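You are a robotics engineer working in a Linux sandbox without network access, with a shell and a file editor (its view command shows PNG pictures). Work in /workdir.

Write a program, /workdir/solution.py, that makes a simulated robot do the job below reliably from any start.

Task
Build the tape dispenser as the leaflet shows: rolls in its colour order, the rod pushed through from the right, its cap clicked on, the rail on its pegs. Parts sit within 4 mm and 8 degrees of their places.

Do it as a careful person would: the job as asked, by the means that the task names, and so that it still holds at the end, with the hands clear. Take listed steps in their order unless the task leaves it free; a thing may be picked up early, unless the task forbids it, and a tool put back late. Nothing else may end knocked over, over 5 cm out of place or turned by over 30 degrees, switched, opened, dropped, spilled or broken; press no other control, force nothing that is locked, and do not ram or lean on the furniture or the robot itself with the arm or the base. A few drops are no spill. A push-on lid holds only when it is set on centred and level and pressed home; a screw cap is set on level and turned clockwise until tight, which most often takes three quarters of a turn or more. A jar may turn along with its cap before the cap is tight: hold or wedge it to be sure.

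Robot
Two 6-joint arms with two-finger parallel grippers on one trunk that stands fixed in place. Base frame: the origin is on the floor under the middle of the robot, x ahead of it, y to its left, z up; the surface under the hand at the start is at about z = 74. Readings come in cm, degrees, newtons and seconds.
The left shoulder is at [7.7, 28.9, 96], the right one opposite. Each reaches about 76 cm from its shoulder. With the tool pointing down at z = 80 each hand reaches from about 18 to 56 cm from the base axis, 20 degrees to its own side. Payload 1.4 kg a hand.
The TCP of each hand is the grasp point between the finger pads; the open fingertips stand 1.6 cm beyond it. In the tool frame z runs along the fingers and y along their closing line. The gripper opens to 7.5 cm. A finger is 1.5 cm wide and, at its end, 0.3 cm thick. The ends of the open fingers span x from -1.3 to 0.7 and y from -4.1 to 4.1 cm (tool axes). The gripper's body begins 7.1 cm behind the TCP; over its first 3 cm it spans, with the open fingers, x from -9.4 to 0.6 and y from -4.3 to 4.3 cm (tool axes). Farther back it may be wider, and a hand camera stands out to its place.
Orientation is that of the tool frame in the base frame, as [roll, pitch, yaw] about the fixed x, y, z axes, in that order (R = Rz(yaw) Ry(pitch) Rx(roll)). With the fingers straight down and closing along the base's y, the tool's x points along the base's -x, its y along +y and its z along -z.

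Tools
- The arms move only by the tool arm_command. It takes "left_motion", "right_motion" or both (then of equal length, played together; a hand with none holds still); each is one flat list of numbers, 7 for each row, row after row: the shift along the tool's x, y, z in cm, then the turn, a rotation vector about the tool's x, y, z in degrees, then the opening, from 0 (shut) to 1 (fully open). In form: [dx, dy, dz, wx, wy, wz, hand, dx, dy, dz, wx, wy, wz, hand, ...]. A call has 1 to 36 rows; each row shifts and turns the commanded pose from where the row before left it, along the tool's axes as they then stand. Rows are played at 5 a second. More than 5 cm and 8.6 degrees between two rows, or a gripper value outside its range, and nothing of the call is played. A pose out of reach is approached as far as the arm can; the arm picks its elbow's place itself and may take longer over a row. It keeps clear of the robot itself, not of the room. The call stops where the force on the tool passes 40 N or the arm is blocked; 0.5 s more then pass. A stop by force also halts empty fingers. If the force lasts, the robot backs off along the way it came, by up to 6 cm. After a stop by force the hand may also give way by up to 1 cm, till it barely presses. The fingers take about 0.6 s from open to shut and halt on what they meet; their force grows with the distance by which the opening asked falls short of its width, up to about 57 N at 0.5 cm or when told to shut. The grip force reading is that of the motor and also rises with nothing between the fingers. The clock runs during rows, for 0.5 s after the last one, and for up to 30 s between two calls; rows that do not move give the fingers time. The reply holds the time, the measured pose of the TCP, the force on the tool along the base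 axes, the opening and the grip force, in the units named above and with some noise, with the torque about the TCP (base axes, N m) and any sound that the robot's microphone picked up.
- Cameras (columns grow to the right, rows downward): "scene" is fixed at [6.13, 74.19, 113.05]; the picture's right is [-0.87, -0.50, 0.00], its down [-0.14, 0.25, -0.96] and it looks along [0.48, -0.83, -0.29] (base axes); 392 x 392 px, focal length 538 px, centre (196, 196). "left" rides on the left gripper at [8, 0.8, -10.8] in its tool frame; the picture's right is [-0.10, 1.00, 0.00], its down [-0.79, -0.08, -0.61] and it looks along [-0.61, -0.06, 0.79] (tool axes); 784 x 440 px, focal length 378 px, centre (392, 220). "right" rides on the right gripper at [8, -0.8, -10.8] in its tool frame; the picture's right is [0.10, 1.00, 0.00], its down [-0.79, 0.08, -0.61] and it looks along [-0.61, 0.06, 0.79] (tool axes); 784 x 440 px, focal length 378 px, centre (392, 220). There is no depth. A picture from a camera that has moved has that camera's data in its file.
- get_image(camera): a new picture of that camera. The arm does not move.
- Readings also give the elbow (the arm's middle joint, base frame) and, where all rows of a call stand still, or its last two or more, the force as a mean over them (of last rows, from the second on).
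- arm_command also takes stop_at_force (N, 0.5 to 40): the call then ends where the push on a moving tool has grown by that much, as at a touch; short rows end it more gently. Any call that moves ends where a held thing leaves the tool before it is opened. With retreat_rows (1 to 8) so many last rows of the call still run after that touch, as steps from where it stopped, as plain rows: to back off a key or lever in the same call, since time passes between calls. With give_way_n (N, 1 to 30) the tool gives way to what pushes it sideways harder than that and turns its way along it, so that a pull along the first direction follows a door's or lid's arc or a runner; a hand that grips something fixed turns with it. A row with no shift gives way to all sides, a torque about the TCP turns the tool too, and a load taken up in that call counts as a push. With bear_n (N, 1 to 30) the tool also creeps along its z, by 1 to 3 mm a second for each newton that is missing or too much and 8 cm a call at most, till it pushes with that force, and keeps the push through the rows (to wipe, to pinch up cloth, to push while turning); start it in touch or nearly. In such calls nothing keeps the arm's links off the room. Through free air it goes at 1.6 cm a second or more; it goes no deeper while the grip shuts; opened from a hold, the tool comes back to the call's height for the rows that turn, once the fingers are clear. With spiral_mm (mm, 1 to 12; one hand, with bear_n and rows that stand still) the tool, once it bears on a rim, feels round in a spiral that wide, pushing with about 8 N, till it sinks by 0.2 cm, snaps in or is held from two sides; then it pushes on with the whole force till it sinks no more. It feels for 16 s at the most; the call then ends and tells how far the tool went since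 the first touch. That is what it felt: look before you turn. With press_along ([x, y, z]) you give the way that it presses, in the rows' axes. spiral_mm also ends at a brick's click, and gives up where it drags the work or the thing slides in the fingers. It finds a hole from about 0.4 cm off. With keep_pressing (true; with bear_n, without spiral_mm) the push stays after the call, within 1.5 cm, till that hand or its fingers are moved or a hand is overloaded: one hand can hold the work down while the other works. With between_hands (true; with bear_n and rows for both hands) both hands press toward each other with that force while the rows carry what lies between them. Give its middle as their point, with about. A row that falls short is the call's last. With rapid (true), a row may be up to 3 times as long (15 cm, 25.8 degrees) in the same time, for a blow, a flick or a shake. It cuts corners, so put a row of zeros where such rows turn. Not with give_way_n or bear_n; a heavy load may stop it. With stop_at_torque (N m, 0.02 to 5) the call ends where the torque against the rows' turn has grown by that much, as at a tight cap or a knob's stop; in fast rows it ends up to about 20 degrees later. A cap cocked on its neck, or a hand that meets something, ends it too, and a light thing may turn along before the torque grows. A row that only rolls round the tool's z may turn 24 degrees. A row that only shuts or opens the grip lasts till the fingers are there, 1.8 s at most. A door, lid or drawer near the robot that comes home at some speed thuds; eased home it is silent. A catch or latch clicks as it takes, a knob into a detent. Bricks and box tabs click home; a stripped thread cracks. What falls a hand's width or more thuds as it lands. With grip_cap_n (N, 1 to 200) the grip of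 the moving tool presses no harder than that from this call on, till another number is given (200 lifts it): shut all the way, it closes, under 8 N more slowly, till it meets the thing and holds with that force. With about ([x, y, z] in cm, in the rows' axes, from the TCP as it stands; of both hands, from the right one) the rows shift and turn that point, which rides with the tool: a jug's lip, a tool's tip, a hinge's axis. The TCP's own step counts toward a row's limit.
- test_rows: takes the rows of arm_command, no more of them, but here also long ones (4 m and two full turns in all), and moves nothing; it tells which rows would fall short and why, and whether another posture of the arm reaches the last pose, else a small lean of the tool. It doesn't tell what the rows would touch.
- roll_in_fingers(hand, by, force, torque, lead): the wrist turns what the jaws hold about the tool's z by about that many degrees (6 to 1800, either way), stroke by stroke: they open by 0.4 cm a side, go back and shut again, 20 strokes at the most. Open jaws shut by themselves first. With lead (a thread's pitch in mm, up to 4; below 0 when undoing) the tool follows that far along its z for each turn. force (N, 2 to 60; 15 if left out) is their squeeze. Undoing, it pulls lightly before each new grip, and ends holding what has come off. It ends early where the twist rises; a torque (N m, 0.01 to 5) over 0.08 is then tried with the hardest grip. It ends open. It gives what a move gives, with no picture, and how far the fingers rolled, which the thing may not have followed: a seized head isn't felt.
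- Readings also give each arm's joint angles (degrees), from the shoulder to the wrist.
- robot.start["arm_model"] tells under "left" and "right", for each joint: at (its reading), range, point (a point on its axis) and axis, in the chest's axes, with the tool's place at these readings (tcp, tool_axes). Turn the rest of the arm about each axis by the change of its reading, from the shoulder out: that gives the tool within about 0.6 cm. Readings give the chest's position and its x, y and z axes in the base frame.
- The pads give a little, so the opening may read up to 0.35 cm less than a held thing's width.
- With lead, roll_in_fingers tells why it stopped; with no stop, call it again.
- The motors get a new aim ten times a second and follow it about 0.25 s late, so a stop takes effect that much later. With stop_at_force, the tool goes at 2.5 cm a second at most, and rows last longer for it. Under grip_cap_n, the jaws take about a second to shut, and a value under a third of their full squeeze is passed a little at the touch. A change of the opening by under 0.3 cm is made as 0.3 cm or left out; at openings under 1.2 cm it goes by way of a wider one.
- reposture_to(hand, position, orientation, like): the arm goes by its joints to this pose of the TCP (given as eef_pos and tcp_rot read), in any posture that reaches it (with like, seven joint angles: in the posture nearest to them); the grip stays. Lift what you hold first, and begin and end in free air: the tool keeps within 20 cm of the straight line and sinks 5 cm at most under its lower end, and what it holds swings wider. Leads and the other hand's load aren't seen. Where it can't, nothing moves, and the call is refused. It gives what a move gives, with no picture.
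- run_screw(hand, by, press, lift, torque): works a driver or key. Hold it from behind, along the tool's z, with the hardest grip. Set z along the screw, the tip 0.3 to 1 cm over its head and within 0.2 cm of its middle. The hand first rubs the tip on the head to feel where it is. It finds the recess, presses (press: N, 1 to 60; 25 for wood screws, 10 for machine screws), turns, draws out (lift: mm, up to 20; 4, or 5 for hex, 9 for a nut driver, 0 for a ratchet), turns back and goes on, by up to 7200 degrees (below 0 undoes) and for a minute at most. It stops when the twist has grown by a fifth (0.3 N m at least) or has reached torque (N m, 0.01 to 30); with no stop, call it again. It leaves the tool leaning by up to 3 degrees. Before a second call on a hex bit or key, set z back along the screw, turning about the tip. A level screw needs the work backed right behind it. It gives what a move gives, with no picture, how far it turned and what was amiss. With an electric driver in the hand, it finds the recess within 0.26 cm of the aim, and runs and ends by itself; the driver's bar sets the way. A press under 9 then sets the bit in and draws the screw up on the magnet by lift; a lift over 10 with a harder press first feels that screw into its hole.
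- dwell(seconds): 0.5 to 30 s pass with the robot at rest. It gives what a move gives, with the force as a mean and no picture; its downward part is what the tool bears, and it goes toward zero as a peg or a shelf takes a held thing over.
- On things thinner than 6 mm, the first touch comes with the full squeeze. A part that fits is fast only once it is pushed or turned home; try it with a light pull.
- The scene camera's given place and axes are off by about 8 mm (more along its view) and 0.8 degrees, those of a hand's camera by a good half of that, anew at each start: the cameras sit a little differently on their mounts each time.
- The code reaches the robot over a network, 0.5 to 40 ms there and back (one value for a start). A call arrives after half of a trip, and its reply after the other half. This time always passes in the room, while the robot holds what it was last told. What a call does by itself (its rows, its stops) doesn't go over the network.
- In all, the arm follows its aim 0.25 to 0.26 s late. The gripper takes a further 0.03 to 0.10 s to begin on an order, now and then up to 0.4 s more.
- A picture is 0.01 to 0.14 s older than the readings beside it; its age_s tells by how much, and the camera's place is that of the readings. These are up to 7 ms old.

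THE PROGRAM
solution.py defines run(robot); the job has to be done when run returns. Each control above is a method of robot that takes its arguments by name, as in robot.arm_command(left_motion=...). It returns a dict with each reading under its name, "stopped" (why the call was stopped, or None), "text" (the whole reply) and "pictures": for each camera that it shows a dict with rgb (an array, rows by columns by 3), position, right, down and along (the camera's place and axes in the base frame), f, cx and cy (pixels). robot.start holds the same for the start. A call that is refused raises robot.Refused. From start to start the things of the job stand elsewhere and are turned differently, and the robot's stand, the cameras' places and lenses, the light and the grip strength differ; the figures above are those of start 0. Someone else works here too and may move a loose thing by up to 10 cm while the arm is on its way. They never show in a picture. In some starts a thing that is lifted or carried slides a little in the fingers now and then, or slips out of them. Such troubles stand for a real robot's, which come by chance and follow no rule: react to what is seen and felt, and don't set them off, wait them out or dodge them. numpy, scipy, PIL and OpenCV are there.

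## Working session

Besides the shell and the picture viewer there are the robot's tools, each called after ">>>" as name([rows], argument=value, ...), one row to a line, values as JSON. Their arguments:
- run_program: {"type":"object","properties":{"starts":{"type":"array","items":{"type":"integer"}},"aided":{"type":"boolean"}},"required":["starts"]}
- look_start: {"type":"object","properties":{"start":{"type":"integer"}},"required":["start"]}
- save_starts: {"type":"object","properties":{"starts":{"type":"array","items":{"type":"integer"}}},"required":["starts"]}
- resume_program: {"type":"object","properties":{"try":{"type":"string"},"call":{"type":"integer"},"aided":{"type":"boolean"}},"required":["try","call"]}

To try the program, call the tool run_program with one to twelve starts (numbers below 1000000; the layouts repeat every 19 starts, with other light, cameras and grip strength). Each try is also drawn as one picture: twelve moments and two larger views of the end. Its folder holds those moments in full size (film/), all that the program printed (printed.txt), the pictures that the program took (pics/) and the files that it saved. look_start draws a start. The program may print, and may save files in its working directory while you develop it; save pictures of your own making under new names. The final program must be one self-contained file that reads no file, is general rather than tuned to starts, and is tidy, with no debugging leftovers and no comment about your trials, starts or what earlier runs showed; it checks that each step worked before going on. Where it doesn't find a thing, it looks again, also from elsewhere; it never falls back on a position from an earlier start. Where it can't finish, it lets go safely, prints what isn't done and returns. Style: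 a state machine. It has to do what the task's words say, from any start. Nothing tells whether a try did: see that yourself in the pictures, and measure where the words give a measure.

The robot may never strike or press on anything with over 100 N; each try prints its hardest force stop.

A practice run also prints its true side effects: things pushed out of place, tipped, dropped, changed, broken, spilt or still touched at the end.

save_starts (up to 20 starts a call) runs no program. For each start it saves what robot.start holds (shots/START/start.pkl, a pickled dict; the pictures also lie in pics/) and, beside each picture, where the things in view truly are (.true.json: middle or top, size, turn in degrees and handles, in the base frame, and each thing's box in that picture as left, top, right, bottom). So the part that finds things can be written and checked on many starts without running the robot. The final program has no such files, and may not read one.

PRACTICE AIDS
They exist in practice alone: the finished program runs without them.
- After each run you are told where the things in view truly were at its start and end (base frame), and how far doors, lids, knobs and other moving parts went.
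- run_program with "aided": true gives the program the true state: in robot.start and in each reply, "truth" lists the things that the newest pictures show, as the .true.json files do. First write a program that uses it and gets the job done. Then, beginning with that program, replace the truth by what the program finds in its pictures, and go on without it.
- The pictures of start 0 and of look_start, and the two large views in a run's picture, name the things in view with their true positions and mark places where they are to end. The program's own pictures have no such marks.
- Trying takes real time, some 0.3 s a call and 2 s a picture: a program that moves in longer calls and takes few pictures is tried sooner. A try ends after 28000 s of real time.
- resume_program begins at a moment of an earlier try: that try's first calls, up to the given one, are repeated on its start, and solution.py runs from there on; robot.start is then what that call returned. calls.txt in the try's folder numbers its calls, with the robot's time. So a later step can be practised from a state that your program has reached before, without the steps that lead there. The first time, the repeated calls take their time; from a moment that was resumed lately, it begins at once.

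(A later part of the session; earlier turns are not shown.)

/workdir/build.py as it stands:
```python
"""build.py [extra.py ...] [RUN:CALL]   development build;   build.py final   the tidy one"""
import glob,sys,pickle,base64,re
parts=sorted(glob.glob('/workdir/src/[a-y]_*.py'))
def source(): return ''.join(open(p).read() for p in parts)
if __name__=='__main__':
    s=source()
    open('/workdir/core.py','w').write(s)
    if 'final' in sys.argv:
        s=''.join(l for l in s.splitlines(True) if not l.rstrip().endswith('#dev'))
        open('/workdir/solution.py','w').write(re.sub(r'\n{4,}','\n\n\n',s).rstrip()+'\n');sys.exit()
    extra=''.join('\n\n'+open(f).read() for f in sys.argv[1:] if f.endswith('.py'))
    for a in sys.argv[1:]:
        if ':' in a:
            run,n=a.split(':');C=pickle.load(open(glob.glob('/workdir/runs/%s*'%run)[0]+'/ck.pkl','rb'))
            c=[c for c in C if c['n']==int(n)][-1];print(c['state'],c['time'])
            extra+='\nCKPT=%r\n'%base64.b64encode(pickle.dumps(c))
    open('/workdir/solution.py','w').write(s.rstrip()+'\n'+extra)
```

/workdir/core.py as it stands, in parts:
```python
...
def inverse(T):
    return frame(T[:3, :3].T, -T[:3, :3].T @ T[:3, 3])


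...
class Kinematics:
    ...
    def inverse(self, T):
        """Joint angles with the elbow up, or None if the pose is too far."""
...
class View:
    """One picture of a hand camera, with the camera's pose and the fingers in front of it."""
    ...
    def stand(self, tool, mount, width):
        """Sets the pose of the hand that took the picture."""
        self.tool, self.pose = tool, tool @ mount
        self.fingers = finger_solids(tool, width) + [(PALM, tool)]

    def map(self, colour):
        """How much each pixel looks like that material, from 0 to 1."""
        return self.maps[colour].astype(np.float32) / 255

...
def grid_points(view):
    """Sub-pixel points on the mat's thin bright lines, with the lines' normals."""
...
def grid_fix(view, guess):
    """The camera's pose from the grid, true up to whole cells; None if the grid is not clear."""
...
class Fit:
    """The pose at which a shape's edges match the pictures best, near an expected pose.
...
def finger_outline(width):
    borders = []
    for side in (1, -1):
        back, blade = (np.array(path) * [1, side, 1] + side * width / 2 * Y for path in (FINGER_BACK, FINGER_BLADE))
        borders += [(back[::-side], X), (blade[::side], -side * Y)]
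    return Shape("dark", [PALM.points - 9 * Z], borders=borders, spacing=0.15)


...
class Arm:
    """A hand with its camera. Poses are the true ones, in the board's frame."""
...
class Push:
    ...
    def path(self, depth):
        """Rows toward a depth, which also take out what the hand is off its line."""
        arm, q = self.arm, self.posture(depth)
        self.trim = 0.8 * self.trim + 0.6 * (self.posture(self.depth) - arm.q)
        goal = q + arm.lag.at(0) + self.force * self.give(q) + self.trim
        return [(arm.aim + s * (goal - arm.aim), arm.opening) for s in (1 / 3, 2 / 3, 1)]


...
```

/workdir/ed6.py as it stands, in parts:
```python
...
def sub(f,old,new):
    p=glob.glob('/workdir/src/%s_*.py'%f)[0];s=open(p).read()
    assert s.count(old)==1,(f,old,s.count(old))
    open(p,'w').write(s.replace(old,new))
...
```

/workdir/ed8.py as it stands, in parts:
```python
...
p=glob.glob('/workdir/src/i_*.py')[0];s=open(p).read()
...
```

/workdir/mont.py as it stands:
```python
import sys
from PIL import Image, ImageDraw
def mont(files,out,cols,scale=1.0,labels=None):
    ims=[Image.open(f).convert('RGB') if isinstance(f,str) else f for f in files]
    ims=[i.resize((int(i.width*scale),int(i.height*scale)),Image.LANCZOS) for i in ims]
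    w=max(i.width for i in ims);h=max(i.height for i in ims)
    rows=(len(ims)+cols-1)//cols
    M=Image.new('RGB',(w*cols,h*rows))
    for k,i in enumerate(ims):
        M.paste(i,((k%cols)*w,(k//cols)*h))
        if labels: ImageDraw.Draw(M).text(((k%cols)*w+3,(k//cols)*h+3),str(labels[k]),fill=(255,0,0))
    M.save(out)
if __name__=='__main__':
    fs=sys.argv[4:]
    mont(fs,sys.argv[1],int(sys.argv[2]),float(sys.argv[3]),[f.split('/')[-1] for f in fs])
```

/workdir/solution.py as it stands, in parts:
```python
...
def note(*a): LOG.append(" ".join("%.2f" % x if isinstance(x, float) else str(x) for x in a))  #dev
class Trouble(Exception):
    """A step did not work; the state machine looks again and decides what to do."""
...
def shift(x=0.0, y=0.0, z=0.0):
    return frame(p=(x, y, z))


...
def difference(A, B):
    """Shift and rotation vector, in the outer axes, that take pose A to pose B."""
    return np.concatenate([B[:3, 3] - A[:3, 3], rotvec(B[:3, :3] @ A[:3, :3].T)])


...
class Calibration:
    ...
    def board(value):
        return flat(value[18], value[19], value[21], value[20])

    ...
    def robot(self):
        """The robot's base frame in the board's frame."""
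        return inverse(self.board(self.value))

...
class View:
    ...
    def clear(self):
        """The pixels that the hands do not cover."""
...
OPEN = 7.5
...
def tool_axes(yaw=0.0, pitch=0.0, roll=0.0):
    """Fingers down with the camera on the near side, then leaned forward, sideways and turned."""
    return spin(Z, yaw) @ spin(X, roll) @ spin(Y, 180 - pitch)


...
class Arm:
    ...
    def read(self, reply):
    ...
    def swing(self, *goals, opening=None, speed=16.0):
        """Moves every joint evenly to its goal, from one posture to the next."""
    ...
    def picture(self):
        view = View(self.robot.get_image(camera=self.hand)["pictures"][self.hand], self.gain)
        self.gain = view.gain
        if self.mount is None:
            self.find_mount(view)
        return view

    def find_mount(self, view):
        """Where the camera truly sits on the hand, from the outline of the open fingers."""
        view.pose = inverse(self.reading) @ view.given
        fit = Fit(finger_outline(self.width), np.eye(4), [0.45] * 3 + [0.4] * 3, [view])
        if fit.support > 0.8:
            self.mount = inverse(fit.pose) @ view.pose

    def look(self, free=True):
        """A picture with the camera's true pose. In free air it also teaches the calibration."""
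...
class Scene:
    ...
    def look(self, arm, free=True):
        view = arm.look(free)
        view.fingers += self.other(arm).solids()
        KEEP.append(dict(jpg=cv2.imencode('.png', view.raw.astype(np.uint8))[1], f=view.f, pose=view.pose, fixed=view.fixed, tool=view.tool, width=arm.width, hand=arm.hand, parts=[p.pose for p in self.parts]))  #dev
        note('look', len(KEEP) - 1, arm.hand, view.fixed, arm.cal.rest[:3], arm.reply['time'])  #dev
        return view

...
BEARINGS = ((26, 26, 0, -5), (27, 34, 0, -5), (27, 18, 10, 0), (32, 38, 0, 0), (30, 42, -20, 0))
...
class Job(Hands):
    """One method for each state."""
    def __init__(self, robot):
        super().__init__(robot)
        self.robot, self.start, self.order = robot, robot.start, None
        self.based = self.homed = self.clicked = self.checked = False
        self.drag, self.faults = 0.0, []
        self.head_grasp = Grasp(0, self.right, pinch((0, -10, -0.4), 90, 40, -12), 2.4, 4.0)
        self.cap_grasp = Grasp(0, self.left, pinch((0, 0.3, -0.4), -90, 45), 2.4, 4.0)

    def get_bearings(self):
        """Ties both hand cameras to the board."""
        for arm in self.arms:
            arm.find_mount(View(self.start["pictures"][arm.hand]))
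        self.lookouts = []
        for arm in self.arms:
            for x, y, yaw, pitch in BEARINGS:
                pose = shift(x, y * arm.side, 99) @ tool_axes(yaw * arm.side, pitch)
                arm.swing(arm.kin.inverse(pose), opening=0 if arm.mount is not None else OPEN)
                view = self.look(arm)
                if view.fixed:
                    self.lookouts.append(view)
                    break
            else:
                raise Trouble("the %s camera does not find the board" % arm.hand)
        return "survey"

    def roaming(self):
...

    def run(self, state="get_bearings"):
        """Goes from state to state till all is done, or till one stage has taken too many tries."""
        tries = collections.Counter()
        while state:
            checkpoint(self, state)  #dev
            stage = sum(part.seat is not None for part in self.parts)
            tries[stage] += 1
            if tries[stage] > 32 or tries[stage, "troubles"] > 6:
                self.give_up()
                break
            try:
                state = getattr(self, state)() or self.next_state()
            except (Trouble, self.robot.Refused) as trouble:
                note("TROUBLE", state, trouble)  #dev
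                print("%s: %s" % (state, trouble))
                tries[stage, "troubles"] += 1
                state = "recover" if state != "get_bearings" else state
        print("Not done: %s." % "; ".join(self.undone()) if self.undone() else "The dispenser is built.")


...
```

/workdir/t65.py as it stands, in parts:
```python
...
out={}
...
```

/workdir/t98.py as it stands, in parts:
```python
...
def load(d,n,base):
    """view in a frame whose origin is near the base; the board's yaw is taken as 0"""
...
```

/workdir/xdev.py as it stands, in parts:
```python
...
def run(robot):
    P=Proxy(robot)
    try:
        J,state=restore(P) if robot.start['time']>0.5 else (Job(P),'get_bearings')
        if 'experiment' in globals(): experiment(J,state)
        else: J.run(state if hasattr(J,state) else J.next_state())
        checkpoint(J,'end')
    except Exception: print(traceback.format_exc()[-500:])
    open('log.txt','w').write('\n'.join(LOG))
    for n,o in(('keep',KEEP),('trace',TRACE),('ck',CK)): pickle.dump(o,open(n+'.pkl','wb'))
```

>>> save_starts(starts=[480,481,482,483,484,485,486,487,488,489,490,491,492,493,494,495,496,497,498,499])

```text
shots/480: start.pkl, pics/000_scene.true.json, pics/000_right.true.json, pics/000_left.true.json
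shots/481: start.pkl, pics/000_scene.true.json, pics/000_right.true.json, pics/000_left.true.json
shots/482: start.pkl, pics/000_scene.true.json, pics/000_right.true.json, pics/000_left.true.json
shots/483: start.pkl, pics/000_scene.true.json, pics/000_right.true.json, pics/000_left.true.json
shots/484: start.pkl, pics/000_scene.true.json, pics/000_right.true.json, pics/000_left.true.json
shots/485: start.pkl, pics/000_scene.true.json, pics/000_right.true.json, pics/000_left.true.json
shots/486: start.pkl, pics/000_scene.true.json, pics/000_right.true.json, pics/000_left.true.json
shots/487: start.pkl, pics/000_scene.true.json, pics/000_right.true.json, pics/000_left.true.json
shots/488: start.pkl, pics/000_scene.true.json, pics/000_right.true.json, pics/000_left.true.json
shots/489: start.pkl, pics/000_scene.true.json, pics/000_right.true.json, pics/000_left.true.json
shots/490: start.pkl, pics/000_scene.true.json, pics/000_right.true.json, pics/000_left.true.json
shots/491: start.pkl, pics/000_scene.true.json, pics/000_right.true.json, pics/000_left.true.json
shots/492: start.pkl, pics/000_scene.true.json, pics/000_right.true.json, pics/000_left.true.json
shots/493: start.pkl, pics/000_scene.true.json, pics/000_right.true.json, pics/000_left.true.json
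shots/494: start.pkl, pics/000_scene.true.json, pics/000_right.true.json, pics/000_left.true.json
shots/495: start.pkl, pics/000_scene.true.json, pics/000_right.true.json, pics/000_left.true.json
shots/496: start.pkl, pics/000_scene.true.json, pics/000_right.true.json, pics/000_left.true.json
shots/497: start.pkl, pics/000_scene.true.json, pics/000_right.true.json, pics/000_left.true.json
shots/498: start.pkl, pics/000_scene.true.json, pics/000_right.true.json, pics/000_left.true.json
shots/499: start.pkl, pics/000_scene.true.json, pics/000_right.true.json, pics/000_left.true.json
```

>>> save_starts(starts=[500,501,502,503,504,505,506,507,508,509,510,511,512,513,514,515,516,517,518,519])

```text
shots/500: start.pkl, pics/000_scene.true.json, pics/000_right.true.json, pics/000_left.true.json
shots/501: start.pkl, pics/000_scene.true.json, pics/000_right.true.json, pics/000_left.true.json
shots/502: start.pkl, pics/000_scene.true.json, pics/000_right.true.json, pics/000_left.true.json
shots/503: start.pkl, pics/000_scene.true.json, pics/000_right.true.json, pics/000_left.true.json
shots/504: start.pkl, pics/000_scene.true.json, pics/000_right.true.json, pics/000_left.true.json
shots/505: start.pkl, pics/000_scene.true.json, pics/000_right.true.json, pics/000_left.true.json
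shots/506: start.pkl, pics/000_scene.true.json, pics/000_right.true.json, pics/000_left.true.json
shots/507: start.pkl, pics/000_scene.true.json, pics/000_right.true.json, pics/000_left.true.json
shots/508: start.pkl, pics/000_scene.true.json, pics/000_right.true.json, pics/000_left.true.json
shots/509: start.pkl, pics/000_scene.true.json, pics/000_right.true.json, pics/000_left.true.json
shots/510: start.pkl, pics/000_scene.true.json, pics/000_right.true.json, pics/000_left.true.json
shots/511: start.pkl, pics/000_scene.true.json, pics/000_right.true.json, pics/000_left.true.json
shots/512: start.pkl, pics/000_scene.true.json, pics/000_right.true.json, pics/000_left.true.json
shots/513: start.pkl, pics/000_scene.true.json, pics/000_right.true.json, pics/000_left.true.json
shots/514: start.pkl, pics/000_scene.true.json, pics/000_right.true.json, pics/000_left.true.json
shots/515: start.pkl, pics/000_scene.true.json, pics/000_right.true.json, pics/000_left.true.json
shots/516: start.pkl, pics/000_scene.true.json, pics/000_right.true.json, pics/000_left.true.json
shots/517: start.pkl, pics/000_scene.true.json, pics/000_right.true.json, pics/000_left.true.json
shots/518: start.pkl, pics/000_scene.true.json, pics/000_right.true.json, pics/000_left.true.json
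shots/519: start.pkl, pics/000_scene.true.json, pics/000_right.true.json, pics/000_left.true.json
```

>>> save_starts(starts=[520,521,522,523,524,525,526,527,528,529,530,531,532,533,534,535,536,537,538,539])

```text
shots/520: start.pkl, pics/000_scene.true.json, pics/000_right.true.json, pics/000_left.true.json
shots/521: start.pkl, pics/000_scene.true.json, pics/000_right.true.json, pics/000_left.true.json
shots/522: start.pkl, pics/000_scene.true.json, pics/000_right.true.json, pics/000_left.true.json
shots/523: start.pkl, pics/000_scene.true.json, pics/000_right.true.json, pics/000_left.true.json
shots/524: start.pkl, pics/000_scene.true.json, pics/000_right.true.json, pics/000_left.true.json
shots/525: start.pkl, pics/000_scene.true.json, pics/000_right.true.json, pics/000_left.true.json
shots/526: start.pkl, pics/000_scene.true.json, pics/000_right.true.json, pics/000_left.true.json
shots/527: start.pkl, pics/000_scene.true.json, pics/000_right.true.json, pics/000_left.true.json
shots/528: start.pkl, pics/000_scene.true.json, pics/000_right.true.json, pics/000_left.true.json
shots/529: start.pkl, pics/000_scene.true.json, pics/000_right.true.json, pics/000_left.true.json
shots/530: start.pkl, pics/000_scene.true.json, pics/000_right.true.json, pics/000_left.true.json
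shots/531: start.pkl, pics/000_scene.true.json, pics/000_right.true.json, pics/000_left.true.json
shots/532: start.pkl, pics/000_scene.true.json, pics/000_right.true.json, pics/000_left.true.json
shots/533: start.pkl, pics/000_scene.true.json, pics/000_right.true.json, pics/000_left.true.json
shots/534: start.pkl, pics/000_scene.true.json, pics/000_right.true.json, pics/000_left.true.json
shots/535: start.pkl, pics/000_scene.true.json, pics/000_right.true.json, pics/000_left.true.json
shots/536: start.pkl, pics/000_scene.true.json, pics/000_right.true.json, pics/000_left.true.json
shots/537: start.pkl, pics/000_scene.true.json, pics/000_right.true.json, pics/000_left.true.json
shots/538: start.pkl, pics/000_scene.true.json, pics/000_right.true.json, pics/000_left.true.json
shots/539: start.pkl, pics/000_scene.true.json, pics/000_right.true.json, pics/000_left.true.json
```

>>> save_starts(starts=[540,541,542,543,544,545,546,547,548,549,550,551,552,553,554,555,556,557,558,559])

```text
shots/540: start.pkl, pics/000_scene.true.json, pics/000_right.true.json, pics/000_left.true.json
shots/541: start.pkl, pics/000_scene.true.json, pics/000_right.true.json, pics/000_left.true.json
shots/542: start.pkl, pics/000_scene.true.json, pics/000_right.true.json, pics/000_left.true.json
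shots/543: start.pkl, pics/000_scene.true.json, pics/000_right.true.json, pics/000_left.true.json
shots/544: start.pkl, pics/000_scene.true.json, pics/000_right.true.json, pics/000_left.true.json
shots/545: start.pkl, pics/000_scene.true.json, pics/000_right.true.json, pics/000_left.true.json
shots/546: start.pkl, pics/000_scene.true.json, pics/000_right.true.json, pics/000_left.true.json
shots/547: start.pkl, pics/000_scene.true.json, pics/000_right.true.json, pics/000_left.true.json
shots/548: start.pkl, pics/000_scene.true.json, pics/000_right.true.json, pics/000_left.true.json
shots/549: start.pkl, pics/000_scene.true.json, pics/000_right.true.json, pics/000_left.true.json
shots/550: start.pkl, pics/000_scene.true.json, pics/000_right.true.json, pics/000_left.true.json
shots/551: start.pkl, pics/000_scene.true.json, pics/000_right.true.json, pics/000_left.true.json
shots/552: start.pkl, pics/000_scene.true.json, pics/000_right.true.json, pics/000_left.true.json
shots/553: start.pkl, pics/000_scene.true.json, pics/000_right.true.json, pics/000_left.true.json
shots/554: start.pkl, pics/000_scene.true.json, pics/000_right.true.json, pics/000_left.true.json
shots/555: start.pkl, pics/000_scene.true.json, pics/000_right.true.json, pics/000_left.true.json
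shots/556: start.pkl, pics/000_scene.true.json, pics/000_right.true.json, pics/000_left.true.json
shots/557: start.pkl, pics/000_scene.true.json, pics/000_right.true.json, pics/000_left.true.json
shots/558: start.pkl, pics/000_scene.true.json, pics/000_right.true.json, pics/000_left.true.json
shots/559: start.pkl, pics/000_scene.true.json, pics/000_right.true.json, pics/000_left.true.json
```

```bash
cd /workdir && df -h . | tail -1; python3 camstat.py 2>&1 | tail -12
```

```text
/dev/vda        252G   16G   66G  20% /
no mat /workdir/shots/195 left
639 cameras
green | low 90r:40.9 552r:78.5 512l:78.9 438r:79.6 520l:81.1 452l:83.2 | median 115 | high 8r:163 228r:164 532r:165 245l:171 403r:172 334l:174
b/r | low 417r:0.208 538l:0.249 238r:0.262 334l:0.267 525l:0.271 285l:0.279 | median 0.452 | high 441r:0.618 281l:0.625 503r:0.627 281r:0.628 437l:0.647 461l:0.77
tint | low 333r:-0.0406 483r:0.0239 556l:0.0255 282r:0.0271 212l:0.0317 241r:0.0366 | median 0.116 | high 435r:0.18 300l:0.184 477r:0.188 205r:0.189 274l:0.191 432r:0.198
noise | low 14r:0.0083 532r:0.00838 427r:0.00865 252l:0.00883 228l:0.00895 417r:0.009 | median 0.0157 | high 205l:0.03 468l:0.0306 309l:0.0306 13l:0.0311 263l:0.0326 90r:0.0345
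sharp | low 224r:2.03 517r:2.08 10r:2.14 545r:2.14 544r:2.15 17r:2.15 | median 2.93 | high 288l:3.84 6l:3.85 289l:3.87 453r:3.9 488l:3.9 401l:3.93
sat | low 219l:0 438r:0 552r:0 541r:0 251l:0 496l:0 | median 0.0137 | high 558l:0.17 415l:0.175 423r:0.179 314r:0.182 403r:0.192 476l:0.235
mat share | low 299l:0.109 451l:0.125 508l:0.131 14l:0.134 318l:0.135 546l:0.136 | median 0.306 | high 251l:0.419 404r:0.419 461r:0.423 475r:0.428 537r:0.432 551r:0.441
```

```bash
cd /workdir && cp final_098.py solution.py && diff -rq src src_bak12; cat ed6.py | head -20; cat dbg.py | head -30; nproc
cat > t107.py <<'EOF'
from dbg import *
import glob,os
from multiprocessing import Pool
def one(d):
    s=pickle.load(open(d+'/start.pkl','rb'));out=[]
    class R: start=s
    for h in('left','right'):
        a=Arm(R,h);v=View(s['pictures'][h])
        v.pose=inverse(a.reading)@v.given
        fit=Fit(finger_outline(a.width),np.eye(4),[0.45]*3+[0.4]*3,[v])
        m=inverse(fit.pose)@v.pose
        v.stand(a.pose,m,a.width);g=grid_fix(v,v.pose)
        out.append((int(d.split('/')[-1]),h[0],fit.support,fit.count,g is not None,len(grid_points(v)[0]),float((v.map('mat')>0.5).mean())))
    return out
if __name__=='__main__':
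    ds=[d for d in glob.glob('shots/*') if os.path.exists(d+'/start.pkl')]
    with Pool(4) as p: out=sum(p.map(one,ds),[])
    pickle.dump(out,open('t107.pkl','wb'))
    print(len(out));print('support',[('%d%s'%o[:2],round(o[2],2),o[3]) for o in sorted(out,key=lambda o:o[2])[:14]])
    print('no grid',[('%d%s'%o[:2],o[5],round(o[6],2)) for o in out if not o[4]])
    print('mat',[('%d%s'%o[:2],round(o[6],2)) for o in sorted(out,key=lambda o:o[6])[:14]])
EOF
python3 -c "import build;open('core.py','w').write(build.source())"; OMP_NUM_THREADS=1 timeout 550 python3 t107.py
```

```text
import glob
def sub(f,old,new):
    p=glob.glob('/workdir/src/%s_*.py'%f)[0];s=open(p).read()
    assert s.count(old)==1,(f,old,s.count(old))
    open(p,'w').write(s.replace(old,new))
if __name__=='__main__':
    sub('e','''    borders = [(rectangle(4.8, 10.0, DECK - 0.02), Z), ([(-1.75, -8.7, DECK), (-1.75, 8.7, DECK)], Z),
               ([(-4.8, 10, 0.02), (-4.8, -10, 0.02)], -X)]
    borders += [([(AXIS_X - 0.8 * side, y + 0.35 * side, DECK), (AXIS_X + 0.8 * side, y + 0.35 * side, DECK)], Z)
                for y in SLOTS for side in (1, -1)]
''','''    rim, foot = DECK + 0.07, 0.18
    tops = ([(-1.75, -8.7), (-1.75, 8.7)], [(-1.75, 10), (-4.8, 10), (-4.8, -10), (-1.75, -10)],
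            [(4.15, -10), (4.8, -10), (4.8, 10), (4.15, 10)])
    borders = [([(x, y, rim) for x, y in path], Z) for path in tops] + [([(-4.8, 10, foot), (-4.8, -10, foot)], -X)]
    for side in (1, -1):
        end = [(4.8, 10, rim), (4.8, 10, foot), (-4.8, 10, foot), (-4.8, 10, rim)]
        borders += [(np.array(end) * [side, side, 1], side * Y),
                    ([(AXIS_X + x * side, 10 * side, DECK - 0.02) for x in (2.9, -2.9)], Z)]
        borders += [([(AXIS_X + x * side, y + 0.35 * side, DECK) for x in (-0.8, 0.8)], Z) for y in SLOTS]
''')
from core import *
from PIL import Image
from mont import mont
import pickle,json
np.set_printoptions(precision=2,suppress=True,linewidth=200)
def rpy(a): return (spin(Z,a[2])@spin(Y,a[1])@spin(X,a[0]))[:3,:3]
def overlay(view,items,zoom=2,crop=None,others=(),pad=25):
    im=cv2.resize(view.raw.astype(np.uint8),None,fx=zoom,fy=zoom,interpolation=cv2.INTER_CUBIC)
    allp=[]
    for shape,pose in items:
        p,n,o=shape.edges(view,pose,others)
        if not len(p): continue
        uv=view.project(apply(pose,p));allp.append(uv)
        off,sc=edge_candidates(view,shape.colours,uv,n,o,4)
        val=(sc*np.exp(-.5*(off/1.2)**2)).max(1)
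        for q,w in zip(uv,val):
            cv2.circle(im,(int(round((q[0]*zoom-.5)*16)),int(round((q[1]*zoom-.5)*16))),20,(0,255,0) if w>0.2 else (255,0,255),-1,cv2.LINE_AA,4)
    if crop is True and allp:
        a=np.vstack(allp);lo=np.maximum(a.min(0)-pad,0);hi=a.max(0)+pad;crop=(*lo,*hi)
    if crop is not None and crop is not True:
        x0,y0,x1,y1=[int(c*zoom) for c in crop];im=im[y0:y1,x0:x1]
    return Image.fromarray(im)
def finger_shape(width,outer,inner,tip):
    b=[]
    for s in (1,-1):
        o=np.array(outer)*[1,s,1]+[0,s*width/2,0];i=np.array(inner)*[1,s,1]+[0,s*width/2,0];t=np.array(tip)*[1,s,1]+[0,s*width/2,0]
        b+= [(o[::-s],X),(i[::s],-s*Y),(t[::s],X)]
    return Shape('dark',[box((0,.1),(0,.1),(-30,-29))],borders=b,spacing=0.15)
2
640
support [('195l', 0.27, 158), ('508l', 0.78, 158), ('277l', 0.8, 158), ('1l', 0.8, 158), ('412l', 0.84, 158), ('1r', 0.86, 158), ('214l', 0.92, 158), ('451l', 0.92, 158), ('314l', 0.93, 158), ('444l', 0.93, 158), ('543l', 0.95, 158), ('455l', 0.96, 158), ('549l', 0.96, 158), ('256l', 0.96, 158)]
no grid [('195l', 0, 0.0), ('467r', 5778, 0.32), ('486r', 6133, 0.34)]
mat [('195l', 0.0), ('508l', 0.13), ('318l', 0.14), ('527l', 0.14), ('299l', 0.14), ('14l', 0.14), ('337l', 0.14), ('242l', 0.14), ('546l', 0.14), ('470l', 0.14), ('413l', 0.15), ('451l', 0.15), ('489l', 0.15), ('432l', 0.15)]
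```

```bash
cd /workdir && cat > t108.py <<'EOF'
from dbg import *
import sys
ims=[];names=sys.argv[1:]
for n in names:
    s=pickle.load(open('shots/%s/start.pkl'%n[:-1],'rb'));h=dict(l='left',r='right')[n[-1]]
    ims.append(Image.fromarray(np.asarray(s['pictures'][h]['rgb'])[...,:3]))
mont(ims,'v/a.png',3,0.6,names)
EOF
python3 t108.py 508l 277l 412l 417r 461l 476l 432r 403r 552r 467r 486r 538l
```

```text
(no output)
```

View /workdir/v/a.png

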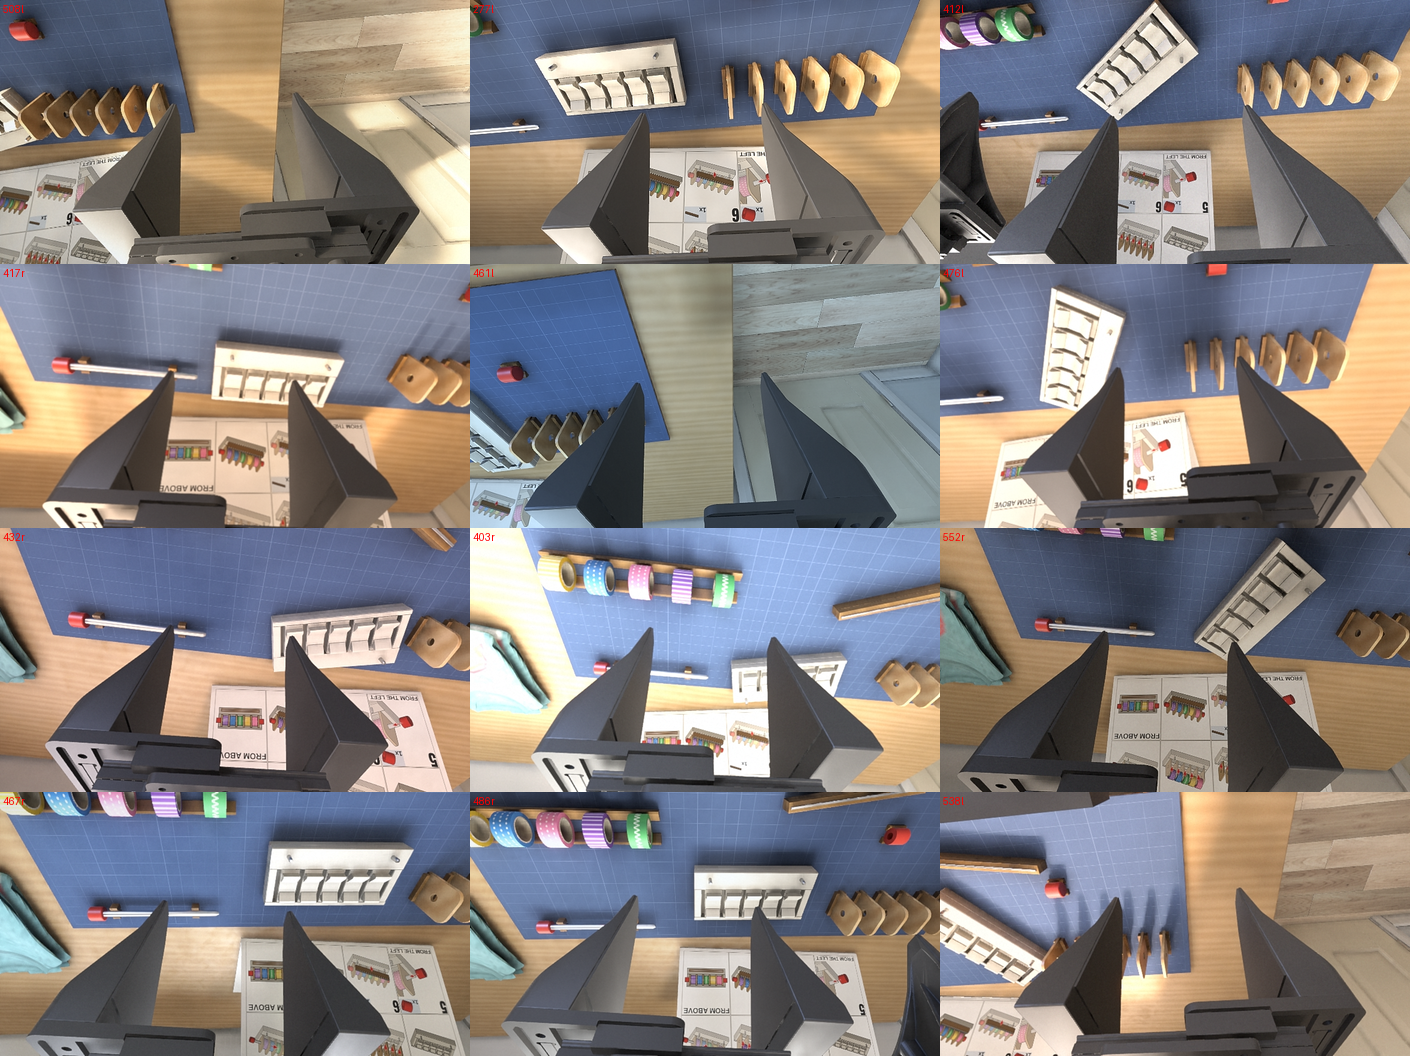

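```bash
cd /workdir && python3 - <<'EOF'
from ed6 import sub
sub('f','''        self.gain = view.gain
        if self.mount is None:
            self.find_mount(view)
        return view

    def find_mount(self, view):
        """Where the camera truly sits on the hand, from the outline of the open fingers."""
        view.pose = inverse(self.reading) @ view.given
        fit = Fit(finger_outline(self.width), np.eye(4), [0.45] * 3 + [0.4] * 3, [view])
        if fit.support > 0.8:
            self.mount = inverse(fit.pose) @ view.pose
''','''        self.gain = view.gain
        return view

    def find_mount(self, view, least):
        """Finds where the camera truly sits on the hand, if that share of the open fingers' outline shows."""
        view.pose = inverse(self.reading) @ view.given
        fit = Fit(finger_outline(self.width), np.eye(4), [0.45] * 3 + [0.4] * 3, [view])
        note("mount", self.hand, fit.support, difference(np.eye(4), fit.pose) * [1, 1, 1, 57, 57, 57])  #dev
        if fit.support > least:
            self.mount = inverse(fit.pose) @ view.pose
''')
sub('j','''        self.robot, self.start, self.order = robot, robot.start, None
''','''        self.robot, self.order, self.lookouts = robot, None, []
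        self.start = robot.start  #dev
''')
sub('j','''    def get_bearings(self):
        """Ties both hand cameras to the board."""
        for arm in self.arms:
            arm.find_mount(View(self.start["pictures"][arm.hand]))
        self.lookouts = []
        for arm in self.arms:
            for x, y, yaw, pitch in BEARINGS:
                pose = shift(x, y * arm.side, 99) @ tool_axes(yaw * arm.side, pitch)
                arm.swing(arm.kin.inverse(pose), opening=0 if arm.mount is not None else OPEN)
                view = self.look(arm)
                if view.fixed:
                    self.lookouts.append(view)
                    break
            else:
                raise Trouble("the %s camera does not find the board" % arm.hand)
        return "survey"
''','''    def begin(self):
        """Reads from the first pictures how the cameras sit on the hands."""
        for arm in self.arms:
            arm.find_mount(View(self.robot.start["pictures"][arm.hand]), 0.8)
        return "get_bearings"

    def get_bearings(self):
        """Ties both hand cameras to the board, from one station after another till their pictures are clear."""
        self.lookouts = []
        for arm in self.arms:
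            for attempt, (x, y, yaw, pitch) in enumerate(BEARINGS):
                pose = shift(x, y * arm.side, 99) @ tool_axes(yaw * arm.side, pitch)
                arm.swing(arm.kin.inverse(pose), opening=OPEN if arm.mount is None else 0)
                if arm.mount is None:
                    arm.find_mount(arm.picture(), 0.8 - 0.04 * attempt)
                view = None if arm.mount is None else self.look(arm)
                if view and view.fixed:
                    self.lookouts.append(view)
                    break
            else:
                raise Trouble("the %s camera does not show its fingers and the board" % arm.hand)
        return "survey"
''')
sub('j','''    def run(self, state="get_bearings"):''','''    def run(self, state="begin"):''')
s=open('xdev.py').read().replace("(Job(P),'get_bearings')","(Job(P),'begin')");open('xdev.py','w').write(s)
EOF
grep -n "self.start\|\.picture()" src/*.py; python3 build.py xdev.py; python3 -m py_compile solution.py && echo ok
```

```text
src/f_arm.py:216:        view, back = self.picture(), inverse(self.mount)
src/j_job.py:17:        self.start = robot.start  #dev
src/j_job.py:37:                    arm.find_mount(arm.picture(), 0.8 - 0.04 * attempt)
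ok
```

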